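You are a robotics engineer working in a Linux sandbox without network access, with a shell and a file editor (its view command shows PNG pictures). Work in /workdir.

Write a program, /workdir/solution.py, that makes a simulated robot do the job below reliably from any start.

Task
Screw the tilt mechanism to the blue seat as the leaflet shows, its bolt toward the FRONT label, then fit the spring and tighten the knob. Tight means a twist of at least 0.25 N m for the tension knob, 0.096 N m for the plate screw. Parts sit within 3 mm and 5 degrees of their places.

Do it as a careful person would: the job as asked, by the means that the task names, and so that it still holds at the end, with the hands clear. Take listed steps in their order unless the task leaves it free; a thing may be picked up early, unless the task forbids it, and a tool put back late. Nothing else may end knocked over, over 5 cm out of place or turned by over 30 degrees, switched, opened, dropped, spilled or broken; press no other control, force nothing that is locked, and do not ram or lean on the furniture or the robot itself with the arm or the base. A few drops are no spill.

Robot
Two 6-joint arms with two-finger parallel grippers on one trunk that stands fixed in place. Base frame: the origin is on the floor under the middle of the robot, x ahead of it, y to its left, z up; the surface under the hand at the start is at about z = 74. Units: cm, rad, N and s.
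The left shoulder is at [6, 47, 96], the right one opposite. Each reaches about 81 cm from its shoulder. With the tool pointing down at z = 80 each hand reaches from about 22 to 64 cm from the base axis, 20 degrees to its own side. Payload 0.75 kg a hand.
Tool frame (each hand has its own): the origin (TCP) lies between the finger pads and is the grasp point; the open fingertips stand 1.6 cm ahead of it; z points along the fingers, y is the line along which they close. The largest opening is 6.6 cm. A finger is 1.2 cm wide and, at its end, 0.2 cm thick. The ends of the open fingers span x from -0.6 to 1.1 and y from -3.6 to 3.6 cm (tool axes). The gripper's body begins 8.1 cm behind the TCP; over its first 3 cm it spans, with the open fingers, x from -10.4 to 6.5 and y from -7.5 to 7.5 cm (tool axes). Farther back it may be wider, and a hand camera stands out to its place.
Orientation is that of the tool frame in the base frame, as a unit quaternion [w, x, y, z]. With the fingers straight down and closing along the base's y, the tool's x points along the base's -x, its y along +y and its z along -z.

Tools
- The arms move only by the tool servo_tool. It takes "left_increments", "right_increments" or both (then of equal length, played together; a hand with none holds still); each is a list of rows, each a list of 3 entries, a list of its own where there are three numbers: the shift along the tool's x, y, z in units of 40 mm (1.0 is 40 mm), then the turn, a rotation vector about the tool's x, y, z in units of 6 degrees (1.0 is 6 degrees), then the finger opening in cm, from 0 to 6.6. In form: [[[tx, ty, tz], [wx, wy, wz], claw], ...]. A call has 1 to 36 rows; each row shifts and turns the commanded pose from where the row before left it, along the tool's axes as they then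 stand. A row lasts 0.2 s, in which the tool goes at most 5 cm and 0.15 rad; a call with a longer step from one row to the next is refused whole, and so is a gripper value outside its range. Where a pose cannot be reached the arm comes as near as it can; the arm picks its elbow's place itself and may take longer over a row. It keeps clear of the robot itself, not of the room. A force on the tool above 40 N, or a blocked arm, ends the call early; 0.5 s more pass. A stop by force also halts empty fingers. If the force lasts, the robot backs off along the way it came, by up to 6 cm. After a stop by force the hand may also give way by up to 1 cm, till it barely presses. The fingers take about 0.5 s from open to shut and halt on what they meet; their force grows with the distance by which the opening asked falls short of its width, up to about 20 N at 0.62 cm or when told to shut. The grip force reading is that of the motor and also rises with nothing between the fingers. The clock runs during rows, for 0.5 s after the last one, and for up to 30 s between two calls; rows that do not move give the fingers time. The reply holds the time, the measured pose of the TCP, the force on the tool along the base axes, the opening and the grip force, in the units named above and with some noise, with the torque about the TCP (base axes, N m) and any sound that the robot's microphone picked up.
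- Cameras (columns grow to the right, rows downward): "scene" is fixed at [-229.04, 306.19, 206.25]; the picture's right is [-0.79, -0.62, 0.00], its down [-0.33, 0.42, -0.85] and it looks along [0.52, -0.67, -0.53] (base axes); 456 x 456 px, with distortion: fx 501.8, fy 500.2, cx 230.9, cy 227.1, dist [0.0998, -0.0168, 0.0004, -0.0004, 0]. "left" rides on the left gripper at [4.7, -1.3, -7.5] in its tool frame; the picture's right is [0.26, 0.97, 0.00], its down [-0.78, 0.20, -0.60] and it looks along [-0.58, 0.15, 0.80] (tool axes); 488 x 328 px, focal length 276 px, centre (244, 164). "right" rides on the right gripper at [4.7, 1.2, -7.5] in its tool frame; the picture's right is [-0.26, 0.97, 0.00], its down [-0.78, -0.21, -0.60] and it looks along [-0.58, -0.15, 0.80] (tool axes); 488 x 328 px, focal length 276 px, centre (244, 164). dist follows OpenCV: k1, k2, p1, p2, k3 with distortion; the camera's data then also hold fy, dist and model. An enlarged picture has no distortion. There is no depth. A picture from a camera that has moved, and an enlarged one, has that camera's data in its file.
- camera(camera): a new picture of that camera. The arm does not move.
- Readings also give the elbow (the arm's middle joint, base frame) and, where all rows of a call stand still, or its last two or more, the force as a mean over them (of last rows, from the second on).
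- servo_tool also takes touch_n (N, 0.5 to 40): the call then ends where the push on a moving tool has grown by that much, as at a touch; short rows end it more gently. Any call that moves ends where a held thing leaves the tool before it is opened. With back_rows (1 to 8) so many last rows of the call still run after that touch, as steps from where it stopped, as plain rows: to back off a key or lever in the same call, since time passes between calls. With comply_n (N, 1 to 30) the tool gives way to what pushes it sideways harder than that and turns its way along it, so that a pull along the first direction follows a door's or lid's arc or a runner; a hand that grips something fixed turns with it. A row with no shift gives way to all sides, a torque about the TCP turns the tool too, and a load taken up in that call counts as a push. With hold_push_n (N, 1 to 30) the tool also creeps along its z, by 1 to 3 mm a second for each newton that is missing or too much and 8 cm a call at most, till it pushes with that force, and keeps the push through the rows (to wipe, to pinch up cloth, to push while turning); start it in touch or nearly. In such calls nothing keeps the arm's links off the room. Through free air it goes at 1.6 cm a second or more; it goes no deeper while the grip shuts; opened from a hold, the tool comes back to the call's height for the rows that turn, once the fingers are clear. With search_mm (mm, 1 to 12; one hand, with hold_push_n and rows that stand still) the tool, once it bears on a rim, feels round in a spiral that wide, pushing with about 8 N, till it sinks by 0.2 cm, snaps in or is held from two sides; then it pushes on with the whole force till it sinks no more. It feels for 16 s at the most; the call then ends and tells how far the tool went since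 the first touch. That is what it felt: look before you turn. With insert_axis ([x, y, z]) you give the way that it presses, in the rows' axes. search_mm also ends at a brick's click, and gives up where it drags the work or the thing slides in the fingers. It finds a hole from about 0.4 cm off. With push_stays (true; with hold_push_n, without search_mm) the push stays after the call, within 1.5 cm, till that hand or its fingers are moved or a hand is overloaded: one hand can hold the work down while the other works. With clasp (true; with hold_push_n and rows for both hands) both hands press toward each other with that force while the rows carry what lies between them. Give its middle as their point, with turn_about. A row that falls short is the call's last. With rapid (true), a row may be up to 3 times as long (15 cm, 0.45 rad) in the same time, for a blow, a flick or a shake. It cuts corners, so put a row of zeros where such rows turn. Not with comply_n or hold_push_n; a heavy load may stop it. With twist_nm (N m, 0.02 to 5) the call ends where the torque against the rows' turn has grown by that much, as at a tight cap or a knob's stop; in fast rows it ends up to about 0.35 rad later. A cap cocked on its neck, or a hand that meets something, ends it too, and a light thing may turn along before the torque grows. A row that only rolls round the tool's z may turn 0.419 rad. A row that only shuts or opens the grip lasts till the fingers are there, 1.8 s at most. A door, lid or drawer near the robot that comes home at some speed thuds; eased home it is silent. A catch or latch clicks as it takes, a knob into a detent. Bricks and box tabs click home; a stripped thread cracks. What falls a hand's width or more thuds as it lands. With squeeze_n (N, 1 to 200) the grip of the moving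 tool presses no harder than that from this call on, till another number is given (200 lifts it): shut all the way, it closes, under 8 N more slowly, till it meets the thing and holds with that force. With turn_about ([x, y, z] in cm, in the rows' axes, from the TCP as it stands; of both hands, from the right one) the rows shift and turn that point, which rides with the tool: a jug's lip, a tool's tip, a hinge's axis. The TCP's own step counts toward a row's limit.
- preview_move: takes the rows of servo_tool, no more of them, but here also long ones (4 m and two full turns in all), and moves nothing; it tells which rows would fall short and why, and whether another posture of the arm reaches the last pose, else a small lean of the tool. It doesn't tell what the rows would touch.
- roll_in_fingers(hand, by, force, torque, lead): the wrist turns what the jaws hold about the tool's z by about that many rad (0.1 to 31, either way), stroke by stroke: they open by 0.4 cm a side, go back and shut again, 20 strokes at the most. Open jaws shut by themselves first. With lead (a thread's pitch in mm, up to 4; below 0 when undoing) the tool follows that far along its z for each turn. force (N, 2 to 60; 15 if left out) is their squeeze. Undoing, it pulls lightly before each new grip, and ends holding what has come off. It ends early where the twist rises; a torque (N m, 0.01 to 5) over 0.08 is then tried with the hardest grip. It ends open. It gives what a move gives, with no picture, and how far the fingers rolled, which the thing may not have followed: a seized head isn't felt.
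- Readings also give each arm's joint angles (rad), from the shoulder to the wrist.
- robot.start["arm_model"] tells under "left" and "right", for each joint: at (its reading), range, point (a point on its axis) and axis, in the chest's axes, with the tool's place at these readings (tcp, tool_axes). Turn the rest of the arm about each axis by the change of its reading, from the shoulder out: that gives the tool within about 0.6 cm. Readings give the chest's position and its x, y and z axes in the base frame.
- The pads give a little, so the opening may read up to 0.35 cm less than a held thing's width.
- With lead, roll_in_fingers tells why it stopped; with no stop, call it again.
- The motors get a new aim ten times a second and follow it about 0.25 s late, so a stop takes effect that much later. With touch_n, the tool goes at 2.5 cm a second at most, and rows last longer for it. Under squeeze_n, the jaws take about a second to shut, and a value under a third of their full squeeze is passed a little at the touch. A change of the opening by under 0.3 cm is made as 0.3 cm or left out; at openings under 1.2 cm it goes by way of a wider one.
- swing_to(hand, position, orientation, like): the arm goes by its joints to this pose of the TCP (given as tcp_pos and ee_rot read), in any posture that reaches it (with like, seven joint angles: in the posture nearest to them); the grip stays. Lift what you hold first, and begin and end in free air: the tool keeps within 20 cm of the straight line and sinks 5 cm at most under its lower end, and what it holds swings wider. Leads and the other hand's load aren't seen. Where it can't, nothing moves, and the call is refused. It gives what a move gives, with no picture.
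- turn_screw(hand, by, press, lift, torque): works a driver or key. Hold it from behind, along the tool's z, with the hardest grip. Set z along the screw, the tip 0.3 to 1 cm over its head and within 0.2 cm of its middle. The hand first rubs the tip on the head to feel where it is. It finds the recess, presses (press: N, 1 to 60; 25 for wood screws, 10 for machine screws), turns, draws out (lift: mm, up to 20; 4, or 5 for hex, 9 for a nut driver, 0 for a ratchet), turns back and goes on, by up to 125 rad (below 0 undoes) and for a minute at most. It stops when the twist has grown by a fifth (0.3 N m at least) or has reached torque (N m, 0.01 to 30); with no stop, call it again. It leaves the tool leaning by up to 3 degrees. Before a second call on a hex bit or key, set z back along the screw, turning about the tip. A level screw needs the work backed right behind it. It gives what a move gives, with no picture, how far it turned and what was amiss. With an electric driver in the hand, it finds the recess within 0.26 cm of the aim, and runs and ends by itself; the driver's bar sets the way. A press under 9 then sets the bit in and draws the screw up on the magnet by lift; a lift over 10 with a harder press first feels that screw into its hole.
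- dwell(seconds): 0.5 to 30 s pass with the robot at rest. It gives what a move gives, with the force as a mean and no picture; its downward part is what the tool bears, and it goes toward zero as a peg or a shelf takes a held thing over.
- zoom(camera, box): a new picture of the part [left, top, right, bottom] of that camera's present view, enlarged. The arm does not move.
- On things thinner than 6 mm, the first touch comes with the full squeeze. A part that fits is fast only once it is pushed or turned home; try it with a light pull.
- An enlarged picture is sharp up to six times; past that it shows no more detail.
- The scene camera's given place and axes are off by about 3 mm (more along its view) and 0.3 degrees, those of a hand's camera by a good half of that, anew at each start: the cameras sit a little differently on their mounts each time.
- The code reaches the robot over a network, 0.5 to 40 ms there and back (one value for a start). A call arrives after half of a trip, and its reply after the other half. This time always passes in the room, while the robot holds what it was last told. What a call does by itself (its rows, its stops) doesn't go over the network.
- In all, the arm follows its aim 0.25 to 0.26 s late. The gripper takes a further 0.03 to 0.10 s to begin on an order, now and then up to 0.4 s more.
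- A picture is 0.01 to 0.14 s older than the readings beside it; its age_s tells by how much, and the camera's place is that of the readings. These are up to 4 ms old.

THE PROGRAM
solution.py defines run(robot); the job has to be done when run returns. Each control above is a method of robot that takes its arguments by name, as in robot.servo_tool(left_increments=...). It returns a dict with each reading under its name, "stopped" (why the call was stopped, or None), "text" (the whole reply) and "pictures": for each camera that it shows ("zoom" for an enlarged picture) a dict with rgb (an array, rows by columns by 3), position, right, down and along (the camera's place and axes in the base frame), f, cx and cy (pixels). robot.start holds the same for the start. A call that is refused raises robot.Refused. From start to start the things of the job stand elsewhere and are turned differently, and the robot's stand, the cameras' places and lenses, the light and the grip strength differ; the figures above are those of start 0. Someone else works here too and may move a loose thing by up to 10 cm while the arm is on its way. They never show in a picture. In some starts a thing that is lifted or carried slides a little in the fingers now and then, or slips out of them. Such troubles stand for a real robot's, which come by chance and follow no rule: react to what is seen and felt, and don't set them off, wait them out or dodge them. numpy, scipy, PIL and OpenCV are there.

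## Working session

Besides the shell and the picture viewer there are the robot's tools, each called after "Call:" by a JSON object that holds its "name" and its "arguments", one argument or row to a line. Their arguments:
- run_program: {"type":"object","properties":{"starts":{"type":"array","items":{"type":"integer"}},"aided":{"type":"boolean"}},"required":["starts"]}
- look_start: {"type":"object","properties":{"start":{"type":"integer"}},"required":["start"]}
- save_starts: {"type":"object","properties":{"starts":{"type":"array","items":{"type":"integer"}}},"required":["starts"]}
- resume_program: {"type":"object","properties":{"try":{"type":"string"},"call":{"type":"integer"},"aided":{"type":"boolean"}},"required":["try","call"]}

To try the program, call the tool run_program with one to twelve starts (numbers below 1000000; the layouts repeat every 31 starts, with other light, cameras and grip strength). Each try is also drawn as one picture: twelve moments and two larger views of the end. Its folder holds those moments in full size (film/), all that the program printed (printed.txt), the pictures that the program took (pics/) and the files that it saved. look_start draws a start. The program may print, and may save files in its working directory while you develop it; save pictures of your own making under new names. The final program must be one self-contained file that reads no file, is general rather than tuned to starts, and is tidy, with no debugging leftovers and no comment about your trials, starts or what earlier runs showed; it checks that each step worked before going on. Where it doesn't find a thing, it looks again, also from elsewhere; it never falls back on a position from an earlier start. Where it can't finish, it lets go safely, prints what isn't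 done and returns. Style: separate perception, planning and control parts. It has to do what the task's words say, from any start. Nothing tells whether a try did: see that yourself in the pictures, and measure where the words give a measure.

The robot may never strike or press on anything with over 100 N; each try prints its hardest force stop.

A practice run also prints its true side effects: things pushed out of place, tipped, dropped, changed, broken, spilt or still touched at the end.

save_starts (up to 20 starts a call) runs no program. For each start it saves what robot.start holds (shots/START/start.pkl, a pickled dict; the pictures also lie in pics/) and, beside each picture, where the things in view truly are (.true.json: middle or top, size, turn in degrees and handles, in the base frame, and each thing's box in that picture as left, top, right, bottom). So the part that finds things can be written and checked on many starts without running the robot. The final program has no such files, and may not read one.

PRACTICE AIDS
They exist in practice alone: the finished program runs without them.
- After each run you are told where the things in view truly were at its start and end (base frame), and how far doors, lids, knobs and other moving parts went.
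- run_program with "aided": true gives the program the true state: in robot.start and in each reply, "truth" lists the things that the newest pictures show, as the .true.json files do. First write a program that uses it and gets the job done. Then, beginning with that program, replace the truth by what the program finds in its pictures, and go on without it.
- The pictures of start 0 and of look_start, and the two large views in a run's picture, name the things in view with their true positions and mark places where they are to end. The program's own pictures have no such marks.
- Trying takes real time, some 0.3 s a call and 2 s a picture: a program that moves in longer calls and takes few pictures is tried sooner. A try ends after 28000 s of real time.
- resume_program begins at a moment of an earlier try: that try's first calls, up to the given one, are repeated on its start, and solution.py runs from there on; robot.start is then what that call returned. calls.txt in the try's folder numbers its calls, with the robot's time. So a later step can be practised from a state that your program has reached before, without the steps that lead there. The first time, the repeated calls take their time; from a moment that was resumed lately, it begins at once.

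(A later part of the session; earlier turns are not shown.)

```bash
cd /workdir && cat src/64_driver.py
```

```text
class DriverStep:
    """Drives the screws home with the electric driver, and puts that back."""

    LOW, APART, REACH = 14.3, 4.2, 72.0

    def __init__(self, bench):
        self.bench = bench
        self.salvage = Salvage(bench)
        self.hand = None
        self.grip = self.home = None
        self.driven = [False] * 4
        self.reversed = False

    def stands(self):
        """Whether the driver is seen in either hole of the tool block; its place is noted then."""
        bench = self.bench
        block = bench.places[ToolBlock]
        ends = [block, block @ Pose(R=rot_z(math.pi))]
        tops = np.array([end(ToolBlock.HOLE + Driver.LENGTH * UP) for end in ends])
        bench.obstacles[Driver.NAME] = [Box(*ToolBlock.TOOLS, block)]
        views = [bench.right.picture() for _ in bench.watch(bench.right, tops, (14, 24), (0, deg(50)), 2, 3, [Driver.NAME])]
        for end in ends if views else ():
            pose = locate(views, Driver, end(ToolBlock.HOLE), 2.0)
            dbg('driver', pose and (pose.p - end(ToolBlock.HOLE), wrap(pose.yaw - end.yaw, math.pi / 2)))
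            if pose is not None:
                bench.note(ToolBlock, end)
                bench.note(Driver, Pose(pose.p, rot_z(end.yaw + wrap(pose.yaw - end.yaw, math.pi / 2))))
                bench.lost = None
                return True
        return False

    def plan_take(self):
        """The grip, the driver's pose that it turns it to, and the posture before it."""
        hand, place, options = self.bench.right, self.bench.places[Driver], []
        for face, twist in itertools.product(range(4), (0, 7, -7, 14, -14)):
            grip, turned = Driver.grip(self.LOW, face), place @ Pose(R=rot_z(deg(twist)))
            goal = turned @ grip
            for strain, q, before in hand.planner.stands(goal, goal.R[:, 2], 6.0, [Driver.NAME]):
                lift = hand.planner.line(q, goal.shifted(8.5 * UP))
                if lift is not None:
                    options.append((max(strain, hand.planner.strain(lift[-1])) + abs(twist) / 14, grip, turned, before))
        if not options:
            raise Failure("no grip reaches the electric screwdriver")
        return min(options, key=lambda option: option[0])[1:]

    def grasp(self, hand, place, grip, before):
        """Grips the driver where it stands or is held out; tells if the fingers have it."""
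        goal = place @ grip
        way = goal.R[:, 2]
        hand.grip(Hand.OPEN)
        hand.travel(before)
        hand.slide(goal.shifted(-1.2 * way))
        hand.approach(goal, way=way, within=0.08, tries=3)
        held = abs(hand.grip(0.0) - Driver.WIDTH) < 0.2
        dbg('gap', hand.gap, hand.q, hand.pose.p - goal.p)
        if not held:
            hand.planner.shun(hand.q)
            hand.withdraw()
        return held

    def note_hold(self, hand, pose):
        self.hand, self.grip = hand, pose.inverse() @ hand.pose
        hand.hold(Driver.SPHERES, pose, Driver.WEIGHT, pivots=True)

    @property
    def pose(self):
        return self.hand.pose @ self.grip.inverse()

    def look(self):
        """Sees how the driver now sits in the hand; gives the enlarged picture of its bit."""
        hand = self.hand
        pose = find_held_driver(hand.picture(), self.pose)
        if pose is None and abs(hand.gap - Driver.WIDTH) > 0.5:
            raise Dropped("the electric screwdriver is no longer in the hand")
        pose = pose or self.pose
        view = hand.picture(pose.p, 4.5)
        pose = find_bit(view, pose)
        dbg('look', (self.pose.inverse() @ pose).p, np.degrees(log_rot((self.pose.inverse() @ pose).R)))
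        self.note_hold(hand, pose)
        return view

    def take_standing(self):
        bench, hand = self.bench, self.bench.right
        grip, place, before = self.plan_take()
        bench.make_room(hand, before)
        if self.grasp(hand, place, grip, before):
            self.home = self.home or bench.places[ToolBlock].inverse() @ bench.places[Driver]
            del bench.obstacles[Driver.NAME]
            self.note_hold(hand, place)
            for height in np.linspace(0.5, 9.0, 8):
                hand.move(hand.posture((place @ self.grip).shifted(height * UP), swivel=True))
            dbg('lifted', self.pose.p - place.p, self.pose.R[:, 2], hand.q, hand.body.overloaded(hand.q))

    def plan_retrieval(self, place):
        """For the lying driver: a hand, its pose, the posture before that and the grip once it has shut; or None."""
        options, heights = [], (17.2,) if self.reversed else (self.LOW, 16.0, 18.5)
        for hand, face, height, roll in itertools.product(
                (self.bench.right, self.bench.left), range(4), heights, (0, 15, -15, 30, -30)):
            grip = Driver.grip(height, face)
            for take in hand.planner.reaches(Driver, place, place @ Pose(R=rot_z(deg(roll))) @ grip, Hand.OPEN, 6.0, True):
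                options.append((take.cost + abs(roll) / 15 + (height - self.LOW) / 4, hand, take.pose, take.before, grip))
        return min(options, key=lambda option: option[0])[1:] if options else None

    def take_fallen(self):
        """Picks the fallen driver up; if it lies badly for that, it is only laid out anew."""
        bench = self.bench
        place = self.salvage.find(Driver, bench.lost)
        bench.lost, place = place(middle_of(Driver)), orient_driver(self.salvage.views, place)
        if place is None:
            return
        self.reversed |= bool(place.R[2, 1] > 0.7)   # it has landed on the bar's red end
        plan = self.plan_retrieval(place)
        if plan is None:
            bench.lost = self.salvage.lay_out(Driver, place, self.plan_retrieval)
            return
        hand, pose, before, grip = plan
        dbg('retrieve', hand.name, place(16.6 * UP), place.R[:, 2], place.R[:, 1], pose.R[:, 2], grip.p)
        bench.make_room(hand, before)
        if self.grasp(hand, Pose(), pose, before):
            del bench.obstacles[Driver.NAME]
            bench.lost = None
            self.note_hold(hand, hand.pose @ grip.inverse())
            hand.rise(0.5, 1.5, 3.0, 6.0)
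            self.look()

    def take(self):
        """Takes the driver from its hole, or from wherever it has fallen."""
        bench = self.bench
        for _ in range(5):
            block = bench.places[ToolBlock].p
            if (bench.lost is None or norm((bench.lost - block)[:2]) < 10) and self.stands():
                self.take_standing()
            elif bench.lost is None:
                bench.find(bench.right, ToolBlock, [block], 12)
            else:
                self.take_fallen()
            if self.hand is not None:
                return
        raise Failure("the electric screwdriver could not be gripped")

    def stand(self, hand, grip, point, yaws=None):
        """The best way to hold the driver upright on a point: (strain, the driver's pose, the posture over it), or None."""
        if yaws is None:
            heading = hand.arm.bearing(point) - math.atan2(grip.R[1, 2], grip.R[0, 2])
            yaws = [heading + side * deg(turn) for turn in (8, 16, 26, 40, 60, 85) for side in (-1, 1)]
        options = []
        for place in (Pose(point, rot_z(yaw)) for yaw in yaws):
            for strain, q, over in hand.planner.stands(place @ grip, -UP, 3.0, ["other arm"]):
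                options.append((strain + hand.planner.distance(over, hand.q) / 150, strain, place, over))
        return min(options, key=lambda option: option[0])[1:] if options else None

    def hover(self, place, height):
        """Brings the tip true to a height over a place."""
        hand, goal = self.hand, (place @ self.grip).shifted(height * UP)
        if hand.pose.p[2] > goal.p[2] + 1:
            hand.step(goal.shifted(0.3 * UP))
        hand.approach(goal, hand.pivot, tries=5)

    def press(self, place):
        """Sets the bit on a head and follows the screw down till the clutch clicks; tells if it did."""
        hand, link = self.hand, self.bench.link
        clicks, heights = link.clicks, []
        hand.advance((place @ self.grip).shifted(-0.15 * UP))
        while link.clicks == clicks and (len(heights) < 7 or heights[-5] - heights[-1] > 0.06) and len(heights) < 40:
            heights.append(self.pose.p[2] - place.p[2])
            hand.advance((place @ self.grip).shifted((heights[-1] - 0.05) * UP), hand.pivot, min(2 * len(heights), 7))
            hand.rest()
            dbg('    press', self.pose.p - place.p, link.clicks - clicks)
        sunk = place.p[2] - self.pose.p[2]
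        self.draw_out()
        return link.clicks > clicks and sunk > 0.4

    def draw_out(self):
        """Lifts the bit from the head, after turning back within its play so that it does not bind."""
        hand, seated = self.hand, self.pose
        for twist in (3, 6, 0, 9):
            hand.relax()
            hand.move(hand.posture(seated @ Pose(R=rot_z(deg(twist))) @ self.grip))
            hand.rise(0.3, 0.7)
            dbg('    out', twist, self.pose.p - seated.p, self.pose.yaw - seated.yaw)
            if self.pose.p[2] > seated.p[2] + 0.4:
                return hand.rise(1.0, 3.2)
        raise Failure("the bit sticks in a screw")

    def drive(self, k):
        """Drives a screw home, feeling round about if the bit does not take it; tells if it did."""
        bench, hand = self.bench, self.hand
        plan = self.stand(hand, self.grip, bench.heads[k])
        dbg('drive', hand.name, k, plan and (plan[0], plan[2], hand.body.overloaded(plan[2])))
        if plan is None:
            raise Failure("a screw is out of the driver's reach")
        bench.make_room(hand, plan[2])
        hand.travel(plan[2])
        for radius, angle in [(0.0, 0), (0.0, 0)] + [(0.13, a) for a in range(0, 360, 72)]:
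            head = find_head(self.look(), bench.heads[k], 0.4, False)
            place = Pose((bench.heads[k] if head is None else head) + radius * rot_z(deg(angle))[:, 0], rot_z(self.pose.yaw))
            self.hover(place, 0.35)
            dbg('hover', self.pose.p - place.p)
            if self.press(place):
                return True
        return False

    def plan_meeting(self, meeting):
        """Where to hold the driver out for the free hand to come to a pose on it: the posture, and the other's before it."""
        holder, seat, options = self.hand, self.bench.seat.p, []
        heading = holder.arm.side * math.pi / 2 - math.atan2(self.grip.R[1, 2], self.grip.R[0, 2])
        for back, turn in itertools.product((11, 15, 19), (0, -15, 15)):
            place = Pose([seat[0] - back, 0.0, Seat.TOP + 7], rot_z(heading + deg(turn)))
            for holds, comes in itertools.product(*(
                    hand.planner.stands(pose, pose.R[:, 2], 7.0, ["other arm"], 2.0)
                    for hand, pose in ((holder, place @ self.grip), (self.bench.other(holder), place @ meeting)))):
                cost = holds[0] + comes[0] + holder.planner.distance(holds[1], holder.q) / 150 + abs(place.p[0] - 33) / 20
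                options.append((cost, holds[1], comes[2]))
        if not options:
            raise Failure("no place is found where both hands reach the driver")
        return min(options, key=lambda option: option[0])[1:]

    def hold_out(self, meeting):
        """Holds the driver out to the free hand; gives that hand's posture before it comes to a pose on the driver."""
        out, before = self.plan_meeting(meeting)
        self.bench.park(self.bench.other(self.hand))
        self.hand.travel(out)
        self.look()
        dbg('held out', self.pose.p, self.pose.R[:, 2], out, before, meeting.p)
        return before

    @property
    def far_face(self):
        """The number of the driver's face that points away from the hand."""
        return (round(math.atan2(self.grip.R[1, 2], self.grip.R[0, 2]) / (math.pi / 2)) + 2) % 4

    def hand_over(self):
        giver, taker = self.hand, self.bench.other(self.hand)
        for _ in range(3):
            self.look()
            grip = Driver.grip(self.grip.p[2] + (self.APART if self.grip.p[2] < 16.3 else -self.APART), self.far_face)
            before = self.hold_out(grip)
            if self.grasp(taker, self.pose, grip, before):
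                self.note_hold(taker, self.pose)
                taker.relax()
                giver.withdraw()
                return self.bench.park(giver)
        raise Failure("the driver could not be handed over")

    def set_way(self):
        """Pushes the green end of the way bar in with the free hand's shut fingers."""
        if self.far_face != 3:
            self.hand_over()
        pusher, tip = self.bench.other(self.hand), np.array([0.0, 0.0, 1.6])
        meeting = Pose(Driver.BAR[0] + [0, 2.0, 0], Driver.grip(0.0, 3).R) @ Pose(-tip)
        before = self.hold_out(meeting)
        goal, way = self.pose @ meeting, -self.pose.R[:, 1]
        pusher.grip(0.0)
        pusher.travel(before)
        pusher.slide(goal.shifted(-1.0 * way))
        pusher.approach(goal, tip, way, tries=4)
        pusher.shove(tip, way, 1.1, 3.0)
        pusher.withdraw()
        self.bench.park(pusher)
        self.reversed = False

    def put_back(self):
        """Stands the driver in its hole again, and looks whether it has stayed there."""
        bench = self.bench
        if self.hand is not bench.right:
            self.hand_over()
        hand = self.hand
        for _ in range(6):
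            home = bench.places[ToolBlock] @ self.home
            mouth = np.r_[home.p[:2], ToolBlock.TOP]
            plan = self.stand(hand, self.grip, mouth + 1.0 * UP, home.yaw + np.radians([0, 7, -7, 14, -14]))
            if plan is None:
                raise Failure("the driver's hole is out of reach")
            bench.make_room(hand, plan[2])
            hand.travel(plan[2])
            self.look()
            mouth = find_mouth(hand.picture(mouth, 5.0), mouth, 1.5)
            if mouth is None:
                bench.find(bench.left, ToolBlock, [bench.places[ToolBlock].p], 12)
                continue
            place = Pose(mouth, rot_z(self.pose.yaw))
            self.hover(place, 0.5)
            self.look()
            if norm((self.pose.p - mouth)[:2]) < 0.2 and hand.advance((place @ self.grip).shifted(-0.9 * UP), hand.pivot) < 0.4:
                hand.slide((place @ self.grip).shifted((home.p[2] - mouth[2]) * UP), 0.8)
                dbg('back', self.pose.p - home.p, self.pose.yaw - home.yaw)
                self.hand, bench.lost = None, home.p
                hand.withdraw()
                return self.stands()
            hand.rise(0.5, 1.5, 3.0)
        raise Failure("the electric screwdriver could not be put back")

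    def drive_all(self):
        """Drives the screws, first those of the hand that has the driver. Gives one that did not go home, else None."""
        for hand in (self.hand, self.bench.other(self.hand)):
            for k in self.share(hand):
                if self.hand is not hand:
                    self.hand_over()
                self.driven[k] = self.drive(k)
                if not self.driven[k]:
                    return k
        return None

    def run(self):
        bench, self.hand, loose = self.bench, None, None
        for _ in range(5):
            try:
                self.take()
                if self.reversed:
                    self.set_way()
                loose = self.drive_all()
                if self.put_back():
                    break
            except Dropped:
                bench.after_drop()
                self.hand = None
                dbg('TROUBLE', bench.lost)
            except Failure:
                if self.hand is not None:
                    self.put_back()
                raise
        else:
            raise Failure("the electric screwdriver does not stay in the hand or in its hole")
        if loose is not None:
            bench.lost, bench.heads[loose] = bench.heads[loose], None
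            raise Failure("a screw could not be driven home")

    def share(self, hand):
        """The screws that a hand is to drive: all if the right one reaches them, else those nearer to its shoulder."""
        bench = self.bench
        far = {arm: [norm((head - arm.arm.shoulder)[:2]) for head in bench.heads] for arm in (bench.left, bench.right)}
        by_right = [max(far[bench.right]) < self.REACH or a < b for a, b in zip(far[bench.right], far[bench.left])]
        return sorted((k for k in range(4) if by_right[k] == (hand is bench.right) and not self.driven[k]), key=far[hand].__getitem__)
```

```bash
cd /workdir && cat t71.py; cat dl.sh; cat sh.sh; ls runs/098_start111 runs/098_start111/film; grep -n "" runs/098_start111/o.txt | wc -l
```

```text
import pickle,sys,numpy as np
for run in sys.argv[1:]:
    L=pickle.load(open('runs/'+run+'/log.pkl','rb')); last={}
    print(run)
    for i,(n,kw,o) in enumerate(L):
        for t in o.get('truth',[]):
            if 'plate screw' in t['name'] and t['centre'][2]>79:
                k=(round(t['centre'][0]/7),round(t['centre'][1]/10)); v=(t['centre'][2])
                if last.get(k,(0,0))[0]!=v and v<81: print(' ',i,t['centre'],t.get('yaw'),t.get('tilt'),t.get('now',''))
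                last[k]=(v,i)
#!/bin/bash
# dl.sh run... : short driver log
for r in "$@"; do for d in runs/${r}*; do echo == $d; grep -v '^    \|^  File\|^$\|press\|  out\|travel\|body\|  bit\|head \|hover\|REFUSED\|Traceback\| look\| drive ' $d/o.txt | sed 's/  */ /g' | cut -c1-${W:-170} | tail -${N:-45}; done; done
#!/bin/bash
# sh.sh N [pattern to drop] : shows the log of a run
for d in runs/$1*; do echo "== $d"; grep -v '^    \|^  File\|^$' $d/o.txt | grep -v "${2:-@@@}" | sed 's/  */ /g' | cut -c1-${W:-150} | tail -${N:-70}; done
runs/098_start111:
cal.ck
calls.txt
driver.ck
film
film.png
knob.ck
log.pkl
mech.ck
o.txt
pics
printed.txt
right.ck
screws.ck
solution.py
spring.ck
tight.ck

runs/098_start111/film:
00_0s.png
01_45s.png
02_116s.png
03_196s.png
04_307s.png
05_476s.png
06_725s.png
07_891s.png
08_1096s.png
09_1347s.png
10_1848s.png
11_2056s.png
425
```

```bash
cd /workdir && cat src/60_task.py src/63_screws.py
```

```text
# ======================================================================================
# The job
# ======================================================================================

class Bench:
    """The two hands, what is known of the things, and the ways to look at them."""

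    MIDDLE = np.array([50.0, 2.0, Seat.TOP])
    UNSEEN = ("unseen on the left", "unseen on the right")

    def __init__(self, robot):
        self.link = Link(robot)
        self.obstacles = {
            "table": [Box([12, -300, 0], [300, 300, TABLE])],
            "wall": [Box([-50, -300, 0], [300, -61, 300])],
            "seat": [Box([18, -25, TABLE], [85, 30, Seat.TOP])],
            "leaflet": [Box([62, -40, TABLE], [300, 40, 103])],
            "unseen on the left": [Box([25, 18, TABLE], [90, 62, 86])],
            "unseen on the right": [Box([15, -52, TABLE], [90, -12, 80]), Box([40, -52, TABLE], [90, -20, 98])]}
        self.left, self.right = (Hand(self.link, name, self.obstacles) for name in ("left", "right"))
        self.left.planner.other, self.right.planner.other = self.right, self.left
        self.seat = None
        self.places = {}
        self.heads = [None] * 4
        self.lost = None   # where the thing that is being fitted was last, if it is to be looked for

    def other(self, hand):
        return hand.planner.other

    def nearer(self, point):
        return min((self.right, self.left), key=lambda hand: norm(point - hand.arm.shoulder) - 12 * hand.arm.side)

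    def after_drop(self):
        """Notes where a hand has lost its load, and takes that hand up."""
        hand = max((self.left, self.right), key=lambda hand: len(hand.body.load))
        self.lost = hand.pose.p
        hand.release(hand.gap)
        hand.rise(1.0, 4.0)

    def ground(self, point):
        """The point below or above another on which a small thing would come to lie."""
        level = TABLE
        boxes = [box for name in ("seat", ScrewBlock.NAME, ToolBlock.NAME) for box in self.obstacles.get(name, [])[:1]]
        for box in boxes + self.obstacles.get(Mechanism.NAME, [])[1:2]:
            if box.distance(np.r_[point[:2], box.centre[2]]) < 0:
                level = max(level, box.centre[2] + box.half[2])
        if Mechanism.NAME in self.obstacles:
            rim = self.places[Mechanism](Mechanism.RIM.points)
            if cv2.pointPolygonTest(np.float32(rim[:, :2]), (float(point[0]), float(point[1])), False) > 0:
                level = max(level, rim[0, 2])
        return np.r_[point[:2], level]

    def stand_down(self):
        """Lowers what the hands still hold onto whatever is below, lets go, and takes both hands clear."""
        for hand in (self.left, self.right):
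            if len(hand.body.load):
                centres, radii = hand.pose(hand.body.load[:, :3]), hand.body.load[:, 3]
                height = min(centre[2] - radius - self.ground(centre)[2] for centre, radius in zip(centres, radii))
                with contextlib.suppress(Failure):
                    hand.slide(hand.pose.shifted(-max(height, 0.0) * UP), 0.8)
                self.lost = hand.pose.p
            with contextlib.suppress(Failure):
                if hand.opening < Hand.OPEN:
                    hand.withdraw()
        for hand in (self.left, self.right, self.left):
            with contextlib.suppress(Failure):
                self.park(hand)

    def park(self, hand):
        """Takes an empty hand out of the other one's way."""
        q = hand.arm.solve(Pose(hand.arm.shoulder + [26, -hand.arm.side * 2, 16], DOWN), np.zeros(6))
        if hand.planner.distance(q, hand.q) > 2:
            hand.travel(q)

    def make_room(self, hand, goal):
        """Parks the other hand if it is near this one's way."""
        way, other = np.linspace(hand.q, goal, 8), self.other(hand)
        if Planner.gaps(*hand.body.spheres(way), *other.body.spheres(other.q)).min() < 10:
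            self.park(other)

    def watch(self, hand, points, distance, slant, times=1, views=4, ignore=()):
        """Goes from vantage to vantage until each point has been shown so many times; yields at each."""
        points, ignore = points.reshape(-1, 3), self.UNSEEN + tuple(ignore)
        if hand.opening < Hand.OPEN and not len(hand.body.load):
            hand.grip(Hand.OPEN)
        postures = [q for k in hand.planner.random.integers(len(points), size=6) for q in hand.planner.vantages(
            (points[k] + points.mean(0)) / 2, distance, slant, 10)]
        shown = np.array([hand.planner.in_sight(q, points, ignore) for q in postures]).reshape(-1, len(points))
        wanted, eyes = np.full(len(points), times), []
        for _ in range(views):
            gains = (shown * (wanted > 0)).mean(1) / max((wanted > 0).mean(), 0.2)
            for i, q in enumerate(postures):
                sight = unit(hand.arm.camera(q).p - points.mean(0))
                likeness = max((max(0.0, 1 - norm(sight - eye) / 0.6) for eye in eyes), default=0.0)
                gains[i] *= (1 - 0.7 * likeness) / (1 + hand.planner.distance(q, hand.q) / 500)
            if not postures or gains.max() < 0.1:
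                return
            best = int(gains.argmax())
            if hand.visit(postures[best]):
                eyes.append(unit(hand.arm.camera(hand.q).p - points.mean(0)))
                wanted -= shown[best]
                yield
            shown[best] = False

    # ---- loose things

    def note(self, kind, pose):
        self.places[kind] = pose
        self.obstacles[kind.NAME] = [Box(low, high, pose) for low, high in kind.BOXES]

    def survey(self, hand, centre, half, ignore=()):
        """Pictures that together show a square of the table or the seat."""
        region = centre + grid(np.linspace(-1, 1, 9), np.linspace(-1, 1, 9)) * np.r_[np.ones(2) * half, 0] + UP
        return [hand.picture() for _ in self.watch(hand, region, (30, 44), (0, deg(40)), 2, 7, ignore)]

    def find(self, hand, kind, centres, half):
        """Looks for a thing within half of one of some centres, from ever new places."""
        for attempt in range(3):
            views = self.survey(hand, centres[0], half + 3 * attempt, [kind.NAME])
            for centre in centres if views else ():
                pose = locate(views, kind, centre, half + 6 + 3 * attempt)
                if pose is not None:
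                    old = self.places.get(kind, pose).yaw
                    yaw = old + wrap(pose.yaw - old, kind.PERIOD) if kind.PERIOD else 0.0
                    return self.note(kind, Pose(pose.p, rot_z(yaw)))
        raise Failure(f"the {kind.NAME} was not found")

    def inspect(self, hand, spot, finder, ignore=(), views=2):
        """Shows a finder enlarged pictures of a spot from nearly above, from new places until it finds something."""
        points, looked = spot + grid([-1, 1], [-1, 1], 0.3), 0
        for distance, slant in (((14, 24), 25), ((18, 32), 35), ((20, 40), 50)):
            for _ in self.watch(hand, points, distance, (0, deg(slant)), views, views - looked, ignore):
                found, looked = finder(hand.picture(spot, 3.5)), looked + 1
                if found is not None:
                    return found
            if looked == views:
                return None
        if not looked:
            raise Failure(f"the {hand.name} hand gets no view of {spot.round(1)}")
        return None

    def survey_tools(self):
        """Finds the things that lie to the right of the seat."""
        centre = np.array([self.seat.p[0] + 1, -29.0, TABLE])
        self.park(self.left)
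        views, kinds = [], [ToolBlock, ScrewBlock, Spring, Knob]
        for attempt in range(4):
            views += self.survey(self.right, centre, np.array([24, 14]) + 3 * attempt)
            for kind in kinds:
                pose = None if kind in self.places else locate(views, kind, centre, 27 + 3 * attempt)
                if pose is not None:
                    self.note(kind, pose)
            if all(kind in self.places for kind in kinds):
                self.obstacles[Driver.NAME] = [Box(*ToolBlock.TOOLS, self.places[ToolBlock])]
                del self.obstacles["unseen on the right"]
                return
        raise Failure("not found: " + ", ".join(kind.NAME for kind in kinds if kind not in self.places))

    def check(self, kind, views, half=1.5):
        """Finds a thing at about its noted place. Gives how far it has shifted, or None if it is not there."""
        old = self.places[kind]
        pose = locate(views, kind, old.p, half, old.yaw, 0.25)
        if pose is None:
            return None
        self.note(kind, pose)
        return norm(pose.p - old.p)

    def look_again(self, hand, kind):
        """Finds a round thing anew: at its noted place from nearly above, else round about. Gives how far it has shifted."""
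        old = self.places[kind].p
        for _ in range(3):
            top = self.places[kind].p + kind.HEIGHT * UP
            views = [hand.picture() for _ in self.watch(
                hand, top + grid([-2, 2], [-2, 2], 0.3), (17, 26), (0, deg(25)), 2, 2, [kind.NAME])]
            if views and self.check(kind, views) is not None:
                return norm(self.places[kind].p - old)
            self.find(hand, kind, [old], 12)
        raise Failure(f"the {kind.NAME} is not seen well")

    # ---- the seat, and the arms' errors

    def set_seat(self, pose):
        self.seat = pose
        self.obstacles["seat"] = [Box(low, high, pose, Seat.CORNER) for low, high in Seat.BOXES]
        self.obstacles["leaflet"] = [Box([pose.p[0] + behind, pose.p[1] - 38, TABLE], [300, pose.p[1] + 38, top])
                                     for behind, top in ((20, 79), (23, 86), (26, 102))]

    def spot_seat(self, hand):
        """Finds the seat's inserts anywhere before the robot."""
        region = self.MIDDLE + grid(np.linspace(-17, 17, 7), np.linspace(-14, 14, 7))
        for _ in self.watch(hand, region, (34, 46), (0, deg(45)), times=6, views=8, ignore=("leaflet",)):
            seat = seat_from_nuts(find_nuts(hand.picture(), self.MIDDLE, 34))
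            if seat is not None:
                return seat
        raise Failure("the seat's inserts were not found")

    def calibrate(self):
        """Looks at the seat's inserts from many postures, to learn the seat's place and both arms' errors."""
        self.park(self.right)
        for _ in range(3):
            self.set_seat(self.spot_seat(self.left))
            calibration = Calibration([self.left.arm, self.right.arm])
            for hand in (self.left, self.right):
                self.park(self.other(hand))
                holes = self.seat(Seat.HOLES)
                postures = hand.planner.vantages(self.seat.p, (24, 40), (0, deg(62)), 50, margin=4.5)
                for hole in holes:
                    postures += hand.planner.vantages(hole, (14, 22), (0, deg(62)), 8, margin=4.5)
                for q in hand.planner.in_order(hand.q, calibration.telling(hand.arm, postures, holes, 12)):
                    if hand.visit(q):
                        view = hand.picture()
                        if calibration.add(view, self.seat, find_nuts(view, self.seat.p, 18)):
                            self.seat, errors = calibration.solve(self.seat)
            views = [view for view, _, _ in calibration.sightings]
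            side = label_side(views, self.seat)
            if side and min(sum(view.arm is arm for view in views) for arm in calibration.arms) >= 8 \
                    and np.percentile(errors, 90) < 1.2:
                self.set_seat(self.seat @ Pose(R=rot_z(0 if side > 0 else math.pi)))
                return errors
        raise Failure("the pictures of the seat do not agree")


class ScrewStep:
    """Stands a screw in each hole. Those beyond the right hand's reach pass through a hole that both hands reach."""

    def __init__(self, bench):
        self.bench = bench
        self.salvage = Salvage(bench)
        self.stock = [0, 1, 2, 3]
        self.heads = bench.heads
        self.puts = {}

    def head_at(self, k):
        return np.r_[self.bench.seat(Seat.HOLES[k])[:2], Screw.STANDING]

    def standing(self, hand, k):
        """Where the head of the screw in a hole shows; None if there is none."""
        head = self.head_at(k)
        return self.bench.inspect(hand, head, lambda view: find_head(view, head, 0.4, False), views=3)

    def in_block(self, slot):
        """Where the head of the screw in a slot of the block shows; None if there is none."""
        bench = self.bench
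        spot = bench.places[ScrewBlock](ScrewBlock.HEADS[slot])
        return bench.inspect(bench.right, spot, lambda view: find_head(view, spot, 0.8, True), [ScrewBlock.NAME])

    def fetch(self, k):
        """Takes a screw from the block to a hole; the block is looked for anew if none shows."""
        bench = self.bench
        for _ in range(3):
            for slot in self.stock:
                head = self.in_block(slot)
                if head is not None:
                    self.stock.remove(slot)
                    if not self.bring(Pose(head), self.plan(Pose(head), [bench.right], [k])):
                        self.stock.append(slot)
                    return
            bench.find(bench.right, ScrewBlock, [bench.places[ScrewBlock].p], 12)
        self.stock, bench.lost = self.stock[1:], bench.places[ScrewBlock].p

    def plan(self, place, hands, holes):
        """The best way to take a screw from a place to one of some holes: hand, hole, and the grips there and here."""
        options = []
        for hand in hands:
            takes = hand.planner.grips(Screw, place, 3.5, head_on=place.R[2, 2] < 0.99)
            for k in holes:
                pair = hand.planner.pair(takes, self.puts[hand, k])
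                if pair is not None:
                    options.append((pair[0].cost + pair[1].cost + 0.5 * holes.index(k), hand, k, *pair))
        return min(options, key=lambda option: option[0])[1:] if options else None

    def sink(self, hand, tip, goal, height):
        """Lowers the tip from a height over the plate toward its goal; gives how far it stays above that."""
        hand.approach(goal.shifted((Mechanism.PLATE + height) * UP), tip, within=0.05, tries=4)
        for depth in (0.2, 0.62):
            if hand.advance(goal.shifted(-depth * UP), tip) > 0.25:
                break
        return (hand.pose(tip) - goal(tip))[2]

    def put(self, hand, held, grip, k):
        """Lowers the held screw into a hole, feeling round about if it stops short. Tells if it went in."""
        bench, tip, stops = self.bench, held(Screw.TIP), []
        nut, hole = bench.seat(Seat.HOLES[k]), bench.places[Mechanism](Seat.HOLES[k])
        bench.make_room(hand, grip.before)
        hand.travel(grip.before)
        for radius, angle in [(0.0, 0)] + [(r, a + 200 * r) for r in (0.17, 0.33) for a in range(0, 360, 60)]:
            goal = Pose(nut + 0.3 * (hole - nut) + rot_z(deg(angle))[:, 0] * radius - grip.pose.R @ tip, grip.pose.R)
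            height = max([0.4] + [stop for stop, _ in stops])
            stops.append((self.sink(hand, tip, goal, height), goal))
            dbg('   sink', k, radius, angle, hand.pose(tip) - goal(tip))
            lowest, best = min(stops, key=lambda stop: stop[0])
            deep = max(-0.37, max(stop for stop, _ in stops) - 0.65)
            if lowest < deep and best is not goal:
                hand.rise(0.4, 0.9)
                lowest = self.sink(hand, tip, best, height)
            if lowest < deep:
                return True
            hand.rise(0.4, 0.9)
        hand.rise(2.5)
        return False

    def bring(self, place, plan):
        """Takes a screw to a hole; tells if it came away. If it ends elsewhere, that spot is noted."""
        if plan is None:
            raise Failure("a screw is out of reach")
        bench, (hand, k, take, put) = self.bench, plan
        dbg('bring', hand.name, k, take.pose.R[:, 2], put.pose.R[:, 2])
        bench.make_room(hand, take.before)
        held = hand.pick_up(Screw, place, take)
        if held is None:
            return False
        if self.put(hand, held, put, k):
            hand.let_go(Screw)
            self.heads[k] = self.standing(hand, k)
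            bench.lost = self.head_at(k) if self.heads[k] is None else None
            dbg('stands', k, self.heads[k])
        else:
            bench.lost = self.put_aside(hand, held, put)
        return True

    def put_aside(self, hand, held, grip):
        """Stands the held screw on a free spot of the seat, to be taken anew."""
        places = [Pose(spot - Screw.TIP) for spot in self.bench.seat(Seat.FREE)]
        options = [(place, other) for place in places for other in hand.planner.grips(Screw, place, 3.5, styles=[grip.style])]
        if not options:
            raise Failure("a screw does not go into its hole")
        return self.salvage.set_down(hand, Screw, held, *min(options, key=lambda option: option[1].cost))

    def retrieve(self, free):
        """Looks for the lost screw: in the holes close by, else wherever it lies. From there it is taken to a free hole."""
        bench, spot = self.bench, self.bench.lost
        slots = bench.places[ScrewBlock](ScrewBlock.HEADS)
        for k in (k for k in free if norm((self.head_at(k) - spot)[:2]) < 3):
            self.heads[k] = self.standing(bench.nearer(spot), k)
            if self.heads[k] is not None:
                bench.lost = None
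                return
        for slot in (slot for slot in range(4) if slot not in self.stock and norm((slots[slot] - spot)[:2]) < 6):
            if self.in_block(slot) is not None:
                self.stock, bench.lost = self.stock + [slot], None
                return
        known = [*slots[self.stock], *(head for head in self.heads if head is not None), bench.places[Mechanism](Mechanism.BOLT)]
        place, hands = self.salvage.find(Screw, spot, known), (bench.left, bench.right)
        bench.lost, plan = place.p, self.plan(place, hands, free)
        if plan is None:
            bench.lost = self.salvage.lay_out(Screw, place, lambda other: self.plan(other, hands, free))
        else:
            self.bring(place, plan)

    def run(self):
        bench = self.bench
        left, right = bench.left, bench.right
        if all(head is not None for head in self.heads):
            return
        self.puts = {(hand, k): hand.planner.grips(Screw, Pose(self.head_at(k)), 3.5) for hand in (left, right) for k in range(4)}
        costs = {key: min((grip.cost for grip in grips), default=99) for key, grips in self.puts.items()}
        station = min(range(4), key=lambda k: costs[left, k] + costs[right, k])
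        remote = [k for k in range(4) if k != station and costs[right, k] > costs[left, k] + 1.5]
        order = remote + [k for k in range(4) if k not in remote and k != station] + [station]
        dbg(np.round(list(costs.values()), 1), station, order)
        for _ in range(24):
            free = [k for k in order if self.heads[k] is None]
            if not free:
                return
            try:
                if bench.lost is not None:
                    self.retrieve(free)
                elif free[0] in remote and station not in free:
                    place, bench.lost, self.heads[station] = Pose(self.heads[station]), self.heads[station], None
                    bench.park(right)
                    self.bring(place, self.plan(place, [left], free[:1]))
                    bench.park(left)
                else:
                    self.fetch(station if free[0] in remote else free[0])
            except Dropped:
                bench.after_drop()
                dbg('TROUBLE', bench.lost)
        raise Failure("not all screws could be set in")
```

View /workdir/runs/098_start111/film.png

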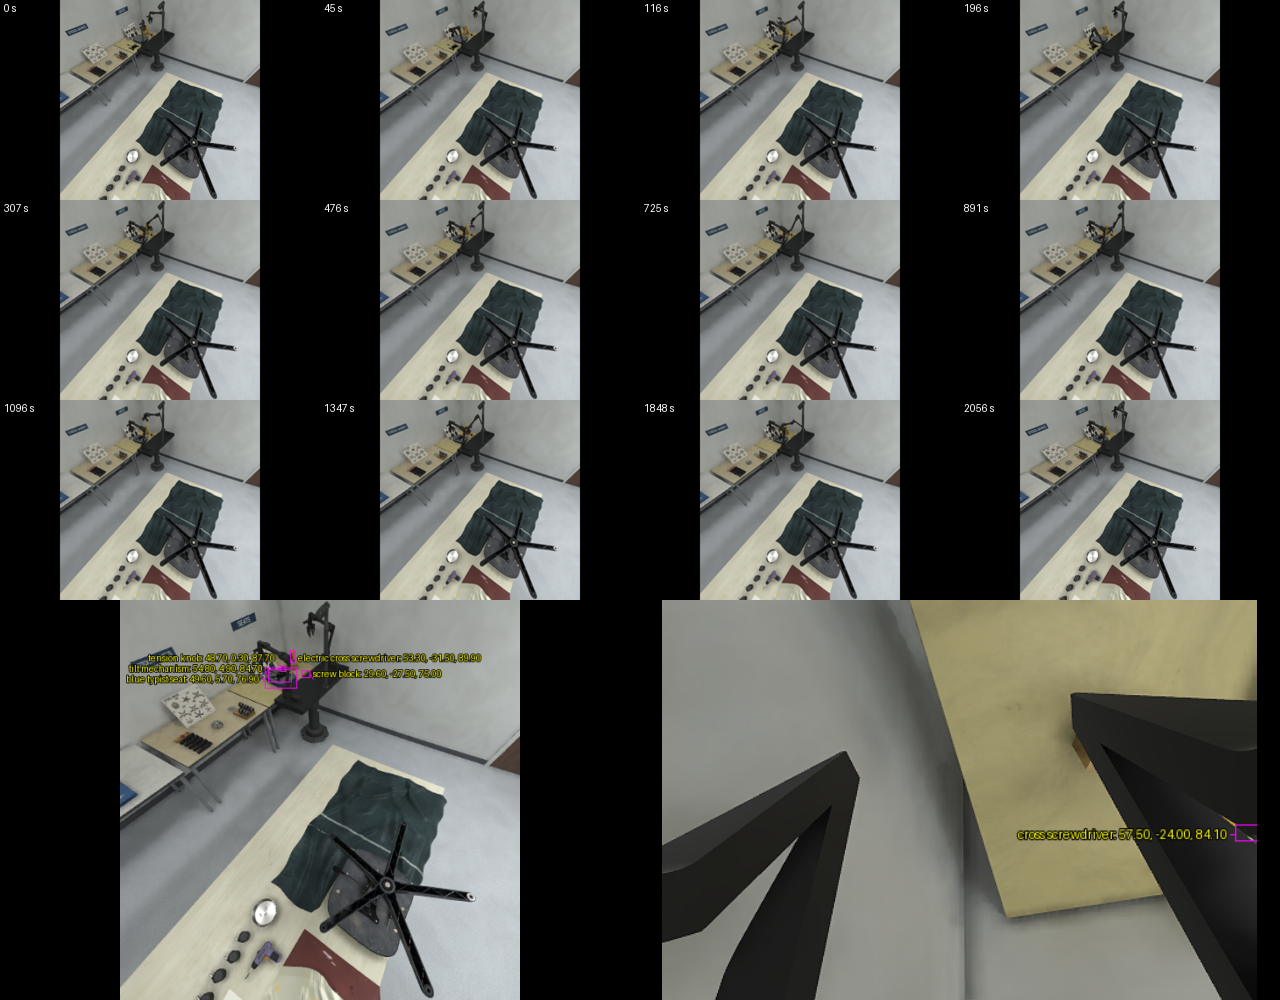

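```bash
cd /workdir && awk -F'[# ]' '$2>=557 && $2<=850' runs/098_start111/o.txt | grep -v '^  File\|^$' | sed 's/  */ /g' | cut -c1-140 | head -130
```

```text
#557 checkpoint screws call 557 t 620.9 cpu 49
#563 driver None
#563 driver (array([-0.151, 0.027, -0. ]), -0.011860218200893335)
#572 gap 4.18 [ 0.695 0.59 1.904 -1.762 1.168 -0.702] [ 0.126 0.028 -0.024]
#580 lifted [0.019 0.125 8.955] [ 0.003 -0.006 1. ] [ 0.696 0.379 1.874 -1.641 1.145 -0.965] [False]
#580 drive right 3 (np.float64(0.0), array([ 1.112, 0.367, 1.874, -2.045, 0.748, -0.86 ]), array([False]))
#580 travel True [array([ 54., -31., 98.]), array([ 54., -31., 101.]), array([ 42., -3., 101.]), array([42., -3., 98.])]
#585 body 0.90
#586 bit 0.81 [ 0.029 -0.08 0.001]
#586 look [ 0.022 0.157 -0.059] [ 0.615 -0.249 0.088]
#586 head 0.31 [-0.16 0.06 0. ]
#593 hover [-0. 0.026 0.37 ]
#596 press [-0. -0.264 -0.397] 0
#598 press [-0.305 -0.274 -1.067] 0
#600 press [-0.317 -0.092 -1.925] 0
#602 press [-0.628 -0.248 -3.106] 0
#604 press [-0.189 -0.105 -3.137] 0
#606 press [-0.151 -0.091 -3.138] 0
#608 press [-0.127 -0.058 -3.142] 0
#610 press [-0.083 -0.055 -3.149] 0
#612 press [-0.076 -0.055 -3.15 ] 0
#616 out 3 [-0.033 0.039 0.719] 0.05343466197528257
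#620 body 0.90
#621 bit 0.79 [ 0.029 -0.135 0.002]
#621 look [-0.009 0.044 0.026] [ 0.42 -0.008 0.002]
#621 head 0.25 [ 0. -0.04 0. ]
#631 hover [0.039 0.038 0.352]
#634 press [-0.065 -0.248 -0.779] 0
#636 press [-0.282 -0.12 -1.39 ] 0
#638 press [-0.489 -0.216 -2.412] 0
#640 press [-0.358 -0.163 -3.087] 0
#642 press [-0.053 -0.047 -3.12 ] 0
#644 press [-0.028 -0.034 -3.133] 0
#646 press [-0.02 -0.036 -3.133] 0
#648 press [-0.027 -0.025 -3.13 ] 0
#650 press [-0.004 -0.019 -3.131] 0
#654 out 3 [0. 0.078 0.698] 0.04895970807139949
#658 body 0.91
#659 bit 0.77 [ 0.041 -0.077 0. ]
#659 look [-0. -0.008 0.008] [-0.268 0.003 -0.001]
#659 head 0.24 [-0.4 -0.22 0. ]
#663 hover [-0.018 0.002 0.351]
#666 press [-0.157 -0.066 -0.716] 0
#668 press [-0.284 -0.097 -1.373] 0
#670 press [-0.441 -0.198 -2.337] 0
#672 press [-0.442 -0.189 -3.087] 0
#674 press [-0.142 -0.05 -3.151] 0
#676 press [-0.065 0.011 -3.162] 0
#678 press [-0.051 0.005 -3.166] 0
#680 press [-0.057 0.015 -3.163] 0
#682 press [-0.066 0.056 -3.147] 0
#684 press [-0.042 0.049 -3.143] 0
#688 out 3 [-0.008 0.102 0.64 ] 0.0485734012227087
#692 body 0.93
#693 bit 0.79 [ 0.033 -0.059 0. ]
#693 look [-0.012 -0.131 0.009] [-0.598 -0.011 0.003]
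#693 head 0.24 [-0.28 -0.28 0. ]
#701 hover [0.047 0.009 0.358]
#704 press [-0.097 -0.234 -0.516] 0
#706 press [-0.218 -0.275 -1.158] 0
#708 press [-0.401 -0.324 -2.195] 0
#710 press [-0.467 -0.408 -3.109] 0
#712 press [-0.112 -0.166 -3.148] 0
#714 press [-0.099 -0.133 -3.147] 0
#716 press [-0.077 -0.138 -3.158] 0
#718 press [-0.047 -0.117 -3.155] 0
#720 press [-0.077 -0.089 -3.161] 0
#724 out 3 [-0.068 -0.026 0.579] 0.04986786669624588
#728 body 0.88
#729 bit 0.81 [ 0.029 -0.06 0. ]
#729 look [-0.005 0.1 -0.013] [0.409 0.001 0. ]
#729 head 0.22 [-0.06 0.04 0. ]
#733 hover [ 0.04 -0.006 0.406]
#736 press [-0.069 -0.277 -0.732] 0
#738 press [-0.093 -0.216 -1.197] 0
#740 press [-0.232 -0.299 -1.922] 0
#742 press [-0.398 -0.395 -3.036] 0
#744 press [-0.053 -0.173 -3.168] 0
#746 press [ 0.045 -0.124 -3.169] 0
#748 press [ 0.044 -0.097 -3.168] 0
#750 press [ 0.066 -0.086 -3.172] 0
#752 press [ 0.079 -0.099 -3.176] 0
#754 press [ 0.078 -0.103 -3.181] 0
#758 out 3 [-0.111 0.032 0.705] 0.04949398024339191
#762 body 0.89
#763 bit 0.74 [ 0.041 -0.114 0.001]
#763 look [ 0.035 0.098 -0.003] [ 0.61 -0.057 0.015]
#763 head 0.25 [-0.02 -0.02 0. ]
#765 hover [ 0.02 -0.004 0.314]
#768 press [-0.108 -0.264 -0.729] 0
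#770 press [-0.198 -0.182 -1.169] 0
#772 press [-0.432 -0.353 -2.145] 0
#774 press [-0.448 -0.406 -3.113] 0
#776 press [-0.026 -0.047 -3.136] 0
#778 press [ 0. -0.043 -3.129] 0
#780 press [ 0.013 -0.035 -3.129] 0
#782 press [ 0.018 -0.023 -3.126] 0
#784 press [ 0.051 -0.055 -3.151] 0
#788 out 3 [-0.123 -0.022 0.666] 0.054317521465887975
#792 body 0.86
#793 bit 0.72 [ 0.022 -0.042 0. ]
#793 look [-0.027 0.312 -0.004] [ 0.949 0.021 -0.006]
#793 head 0.28 [-0.38 -0.28 0. ]
#795 hover [-0.021 -0.029 0.348]
#798 press [-0.159 -0.277 -0.721] 0
#800 press [-0.06 -0.18 -1.072] 0
#802 press [ 0.198 -0.183 -1.03 ] 0
#804 press [ 0.233 -0.202 -1.035] 0
#806 press [ 0.246 -0.2 -1.035] 0
#808 press [ 0.246 -0.185 -1.027] 0
#810 press [ 0.246 -0.185 -1.027] 0
#814 out 3 [-0.088 0.101 0.762] 0.05436649949270367
#816 travel True [array([42., -3., 98.]), array([ 53., -24., 109.]), array([ 54., -30., 109.]), array([ 54., -31., 99.])]
#821 body 0.90
#822 bit 0.78 [ 0.037 -0.022 -0. ]
#822 look [ 0.02 -0.037 0.041] [-0.209 -0.028 0.008]
#823 mouth 0.76 [ 0.06 -0.06 0. ]
#834 body 0.91
#835 bit 0.75 [ 0.033 -0.007 -0. ]
#835 look [-0.006 0.013 -0.005] [-0.008 0.01 -0.003]
#837 back [ 0.053 -0.101 -0.024] 0.25393696639279706
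#847 driver (array([-0.125, 0.292, -0. ]), 0.22551447007761638)
#847 STEPFAIL Traceback (most recent call last):
#849 [99. 0.2 0.1 0.3 0.8 99. 2.3 0.1] 3 [1, 2, 0, 3]
```

```bash
cd /workdir && awk -F'[# ]' '($2>=251 && $2<=557) || ($2>=847 && $2<=1100)' runs/098_start111/o.txt | grep -v '^  File\|^$\|travel\|body\|  bit\| look' | sed 's/  */ /g' | cut -c1-140 | head -130
```

```text
#251 checkpoint right call 251 t 302.4 cpu 36
#251 [99. 0.2 0.1 0.3 0.8 99. 2.3 0.1] 3 [1, 2, 0, 3]
#254 head 0.97 [-0.02 0.02 0. ]
#254 bring right 3 [ 0. 0. -1.] [ 0. 0. -1.]
#263 gap 0.97 [-0.005 -0.048 -0.067] (0, 0) [ 0. 0. -1.]
#275 sink 3 0.0 0 [-0.026 -0.019 -0.743]
#284 head 0.80 [0.02 0. 0. ]
#284 stands 3 [41.795 -3.779 81.1 ]
#286 bring left 1 [ 0.149 -0.212 -0.966] [ 0.223 -0.131 -0.966]
#296 gap 0.97 [ 0.003 -0.043 -0.102] (15, 0) [ 0.149 -0.212 -0.966]
#309 sink 1 0.0 0 [-0.006 0.034 -0.529]
#318 head 0.72 [0. 0.02 0. ]
#318 stands 1 [57.455 16.739 81.1 ]
#323 head 0.97 [-0.02 0.04 0. ]
#323 bring right 3 [ 0. 0. -1.] [ 0. 0. -1.]
#331 gap 0.97 [ 0.032 -0.005 -0.055] (0, 0) [ 0. 0. -1.]
#344 sink 3 0.0 0 [0.133 0.109 0.231]
#349 sink 3 0.17 34.0 [0.114 0.131 0.201]
#355 sink 3 0.17 94.0 [-0.064 0.11 -0.621]
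#364 head 0.81 [-0.12 0.18 0. ]
#364 stands 3 [41.655 -3.599 81.1 ]
#366 bring left 2 [ 0.149 -0.212 -0.966] [ 0.2 -0.164 -0.966]
#376 gap 0.97 [-0.028 0.006 -0.034] (15, 0) [ 0.149 -0.212 -0.966]
#387 sink 2 0.0 0 [ 0.16 -0.183 0.317]
#393 sink 2 0.17 34.0 [ 0.016 0.123 -0.681]
#402 head 0.83 [0. 0.34 0. ]
#402 stands 2 [42.463 17.55 81.1 ]
#407 head 0.96 [-0.06 -0.08 0. ]
#407 bring right 0 [-0.453 0.022 -0.891] [ 0.291 0.348 -0.891]
#417 gap 0.97 [-0.077 -0.055 -0.183] (27, 0) [-0.453 0.022 -0.891]
#431 sink 0 0.0 0 [0.078 0.016 0.242]
#436 sink 0 0.17 34.0 [0.143 0.09 0.224]
#445 sink 0 0.17 94.0 [0.144 0.043 0.239]
#451 sink 0 0.17 154.0 [-0.103 0.081 -0.64 ]
#461 head 0.92 [-0.28 0.06 0. ]
#461 stands 0 [56.487 -4.21 81.1 ]
#464 head 0.97 [-0.24 -0.16 0. ]
#464 bring right 3 [ 0. 0. -1.] [ 0. 0. -1.]
#471 gap 0.97 [ 0.044 -0.033 0.043] (0, 0) [ 0. 0. -1.]
#484 sink 3 0.0 0 [0.13 0.059 0.233]
#489 sink 3 0.17 34.0 [0.07 0.124 0.196]
#494 sink 3 0.17 94.0 [0.078 0.083 0.146]
#501 sink 3 0.17 154.0 [0.147 0.064 0.165]
#510 sink 3 0.17 214.0 [0.126 0.055 0.115]
#515 sink 3 0.17 274.0 [0.079 0.082 0.091]
#523 sink 3 0.17 334.0 [ 0.179 0.202 -0.103]
#529 sink 3 0.33 66.0 [ 0.07 0.139 -0.281]
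#535 sink 3 0.33 126.0 [ 0.087 0.043 -0.389]
#544 head 0.41 [-0.22 0.2 0. ]
#547 head 0.35 [-0.16 0.38 0. ]
#550 head 0.29 [-0.34 0.36 0. ]
#550 stands 3 None
#553 head 0.40 [-0.22 0.34 0. ]
#556 head 0.47 [-0.3 0.24 0. ]
#557 checkpoint screws call 557 t 620.9 cpu 49
#847 driver (array([-0.125, 0.292, -0. ]), 0.22551447007761638)
#847 STEPFAIL Traceback (most recent call last):
#849 [99. 0.2 0.1 0.3 0.8 99. 2.3 0.1] 3 [1, 2, 0, 3]
#854 head 0.20 [-0.4 -0.36 0. ]
#857 head 0.10 [-0.2 0.34 0. ]
#861 head 0.10 [-0.22 0.32 0. ]
#879 likely 0.62 [40.855 -3.319 79.8 ]
#889 fallen ['0/79.8:0.32', '0/80.1:0.29', '79/79.8:0.48', '79/80.1:0.55', '180/79.8:0.36', '180/80.1:0.41']
#889 examine screw [40.855 -3.319 79.8 ] 0.56 (array([41.273, -2.413, 80.737]), array([0.618, 0.763, 0.191]))
#889 bring left 3 [-0.246 -0.304 -0.921] [ 0.817 -0.142 -0.559]
#905 gap 0.97 [ 0.051 0.154 -0.114] (56, 0) [-0.246 -0.304 -0.921]
#915 sink 3 0.0 0 [ 0.092 -0.161 0.352]
#922 sink 3 0.17 34.0 [ 0.111 -0.151 0.352]
#927 sink 3 0.17 94.0 [ 0.155 -0.124 0.35 ]
#934 sink 3 0.17 154.0 [ 0.123 -0.202 0.349]
#943 sink 3 0.17 214.0 [ 0.091 -0.198 0.347]
#952 sink 3 0.17 274.0 [ 0.043 -0.207 0.33 ]
#957 sink 3 0.17 334.0 [ 0.143 -0.148 0.332]
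#962 sink 3 0.33 66.0 [ 0.075 -0.229 0.336]
#970 sink 3 0.33 126.0 [ 0.158 -0.135 -0.193]
#975 sink 3 0.33 186.0 [ 0.076 -0.212 0.31 ]
#980 sink 3 0.33 246.0 [ 0.135 -0.128 0.315]
#989 sink 3 0.33 306.0 [ 0.071 -0.136 0.316]
#996 sink 3 0.33 366.0 [ 0.119 -0.221 0.328]
#1000 REFUSED swing_to it found no way there; nothing moved
#1023 likely 0.64 [37.221 5.827 79.8 ]
#1033 fallen ['0/79.8:0.34', '79/79.8:0.76', '180/79.8:0.51']
#1033 examine screw [37.221 5.827 79.8 ] 0.74 (array([37.057, 5.013, 80.457]), array([-0.221, -0.956, 0.191]))
#1033 bring right 3 [ 0.138 0.6 -0.788] [ 0.653 0.062 -0.755]
#1043 gap 0.97 [0.046 0.094 0.063] (41, 180) [ 0.138 0.6 -0.788]
#1055 sink 3 0.0 0 [0.174 0.083 0.367]
#1062 sink 3 0.17 34.0 [0.201 0.042 0.366]
#1068 sink 3 0.17 94.0 [-0.152 0.157 -0.602]
#1077 head 0.87 [-0.28 0.3 0. ]
#1077 stands 3 [41.495 -3.479 81.1 ]
#1083 driver (array([-0.107, 0.344, -0. ]), 0.22243540440083898)
#1091 gap 4.19 [ 0.64 0.518 2.062 -2.073 1.041 -0.545] [ 0.112 -0.071 0.077]
#1099 lifted [0.099 0.208 9.025] [-0.002 -0.005 1. ] [ 0.64 0.281 2.037 -1.911 0.941 -0.831] [False]
#1099 drive right 3 (np.float64(0.0), array([ 1.036, 0.322, 1.949, -2.385, 0.608, -0.629]), array([False]))
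```

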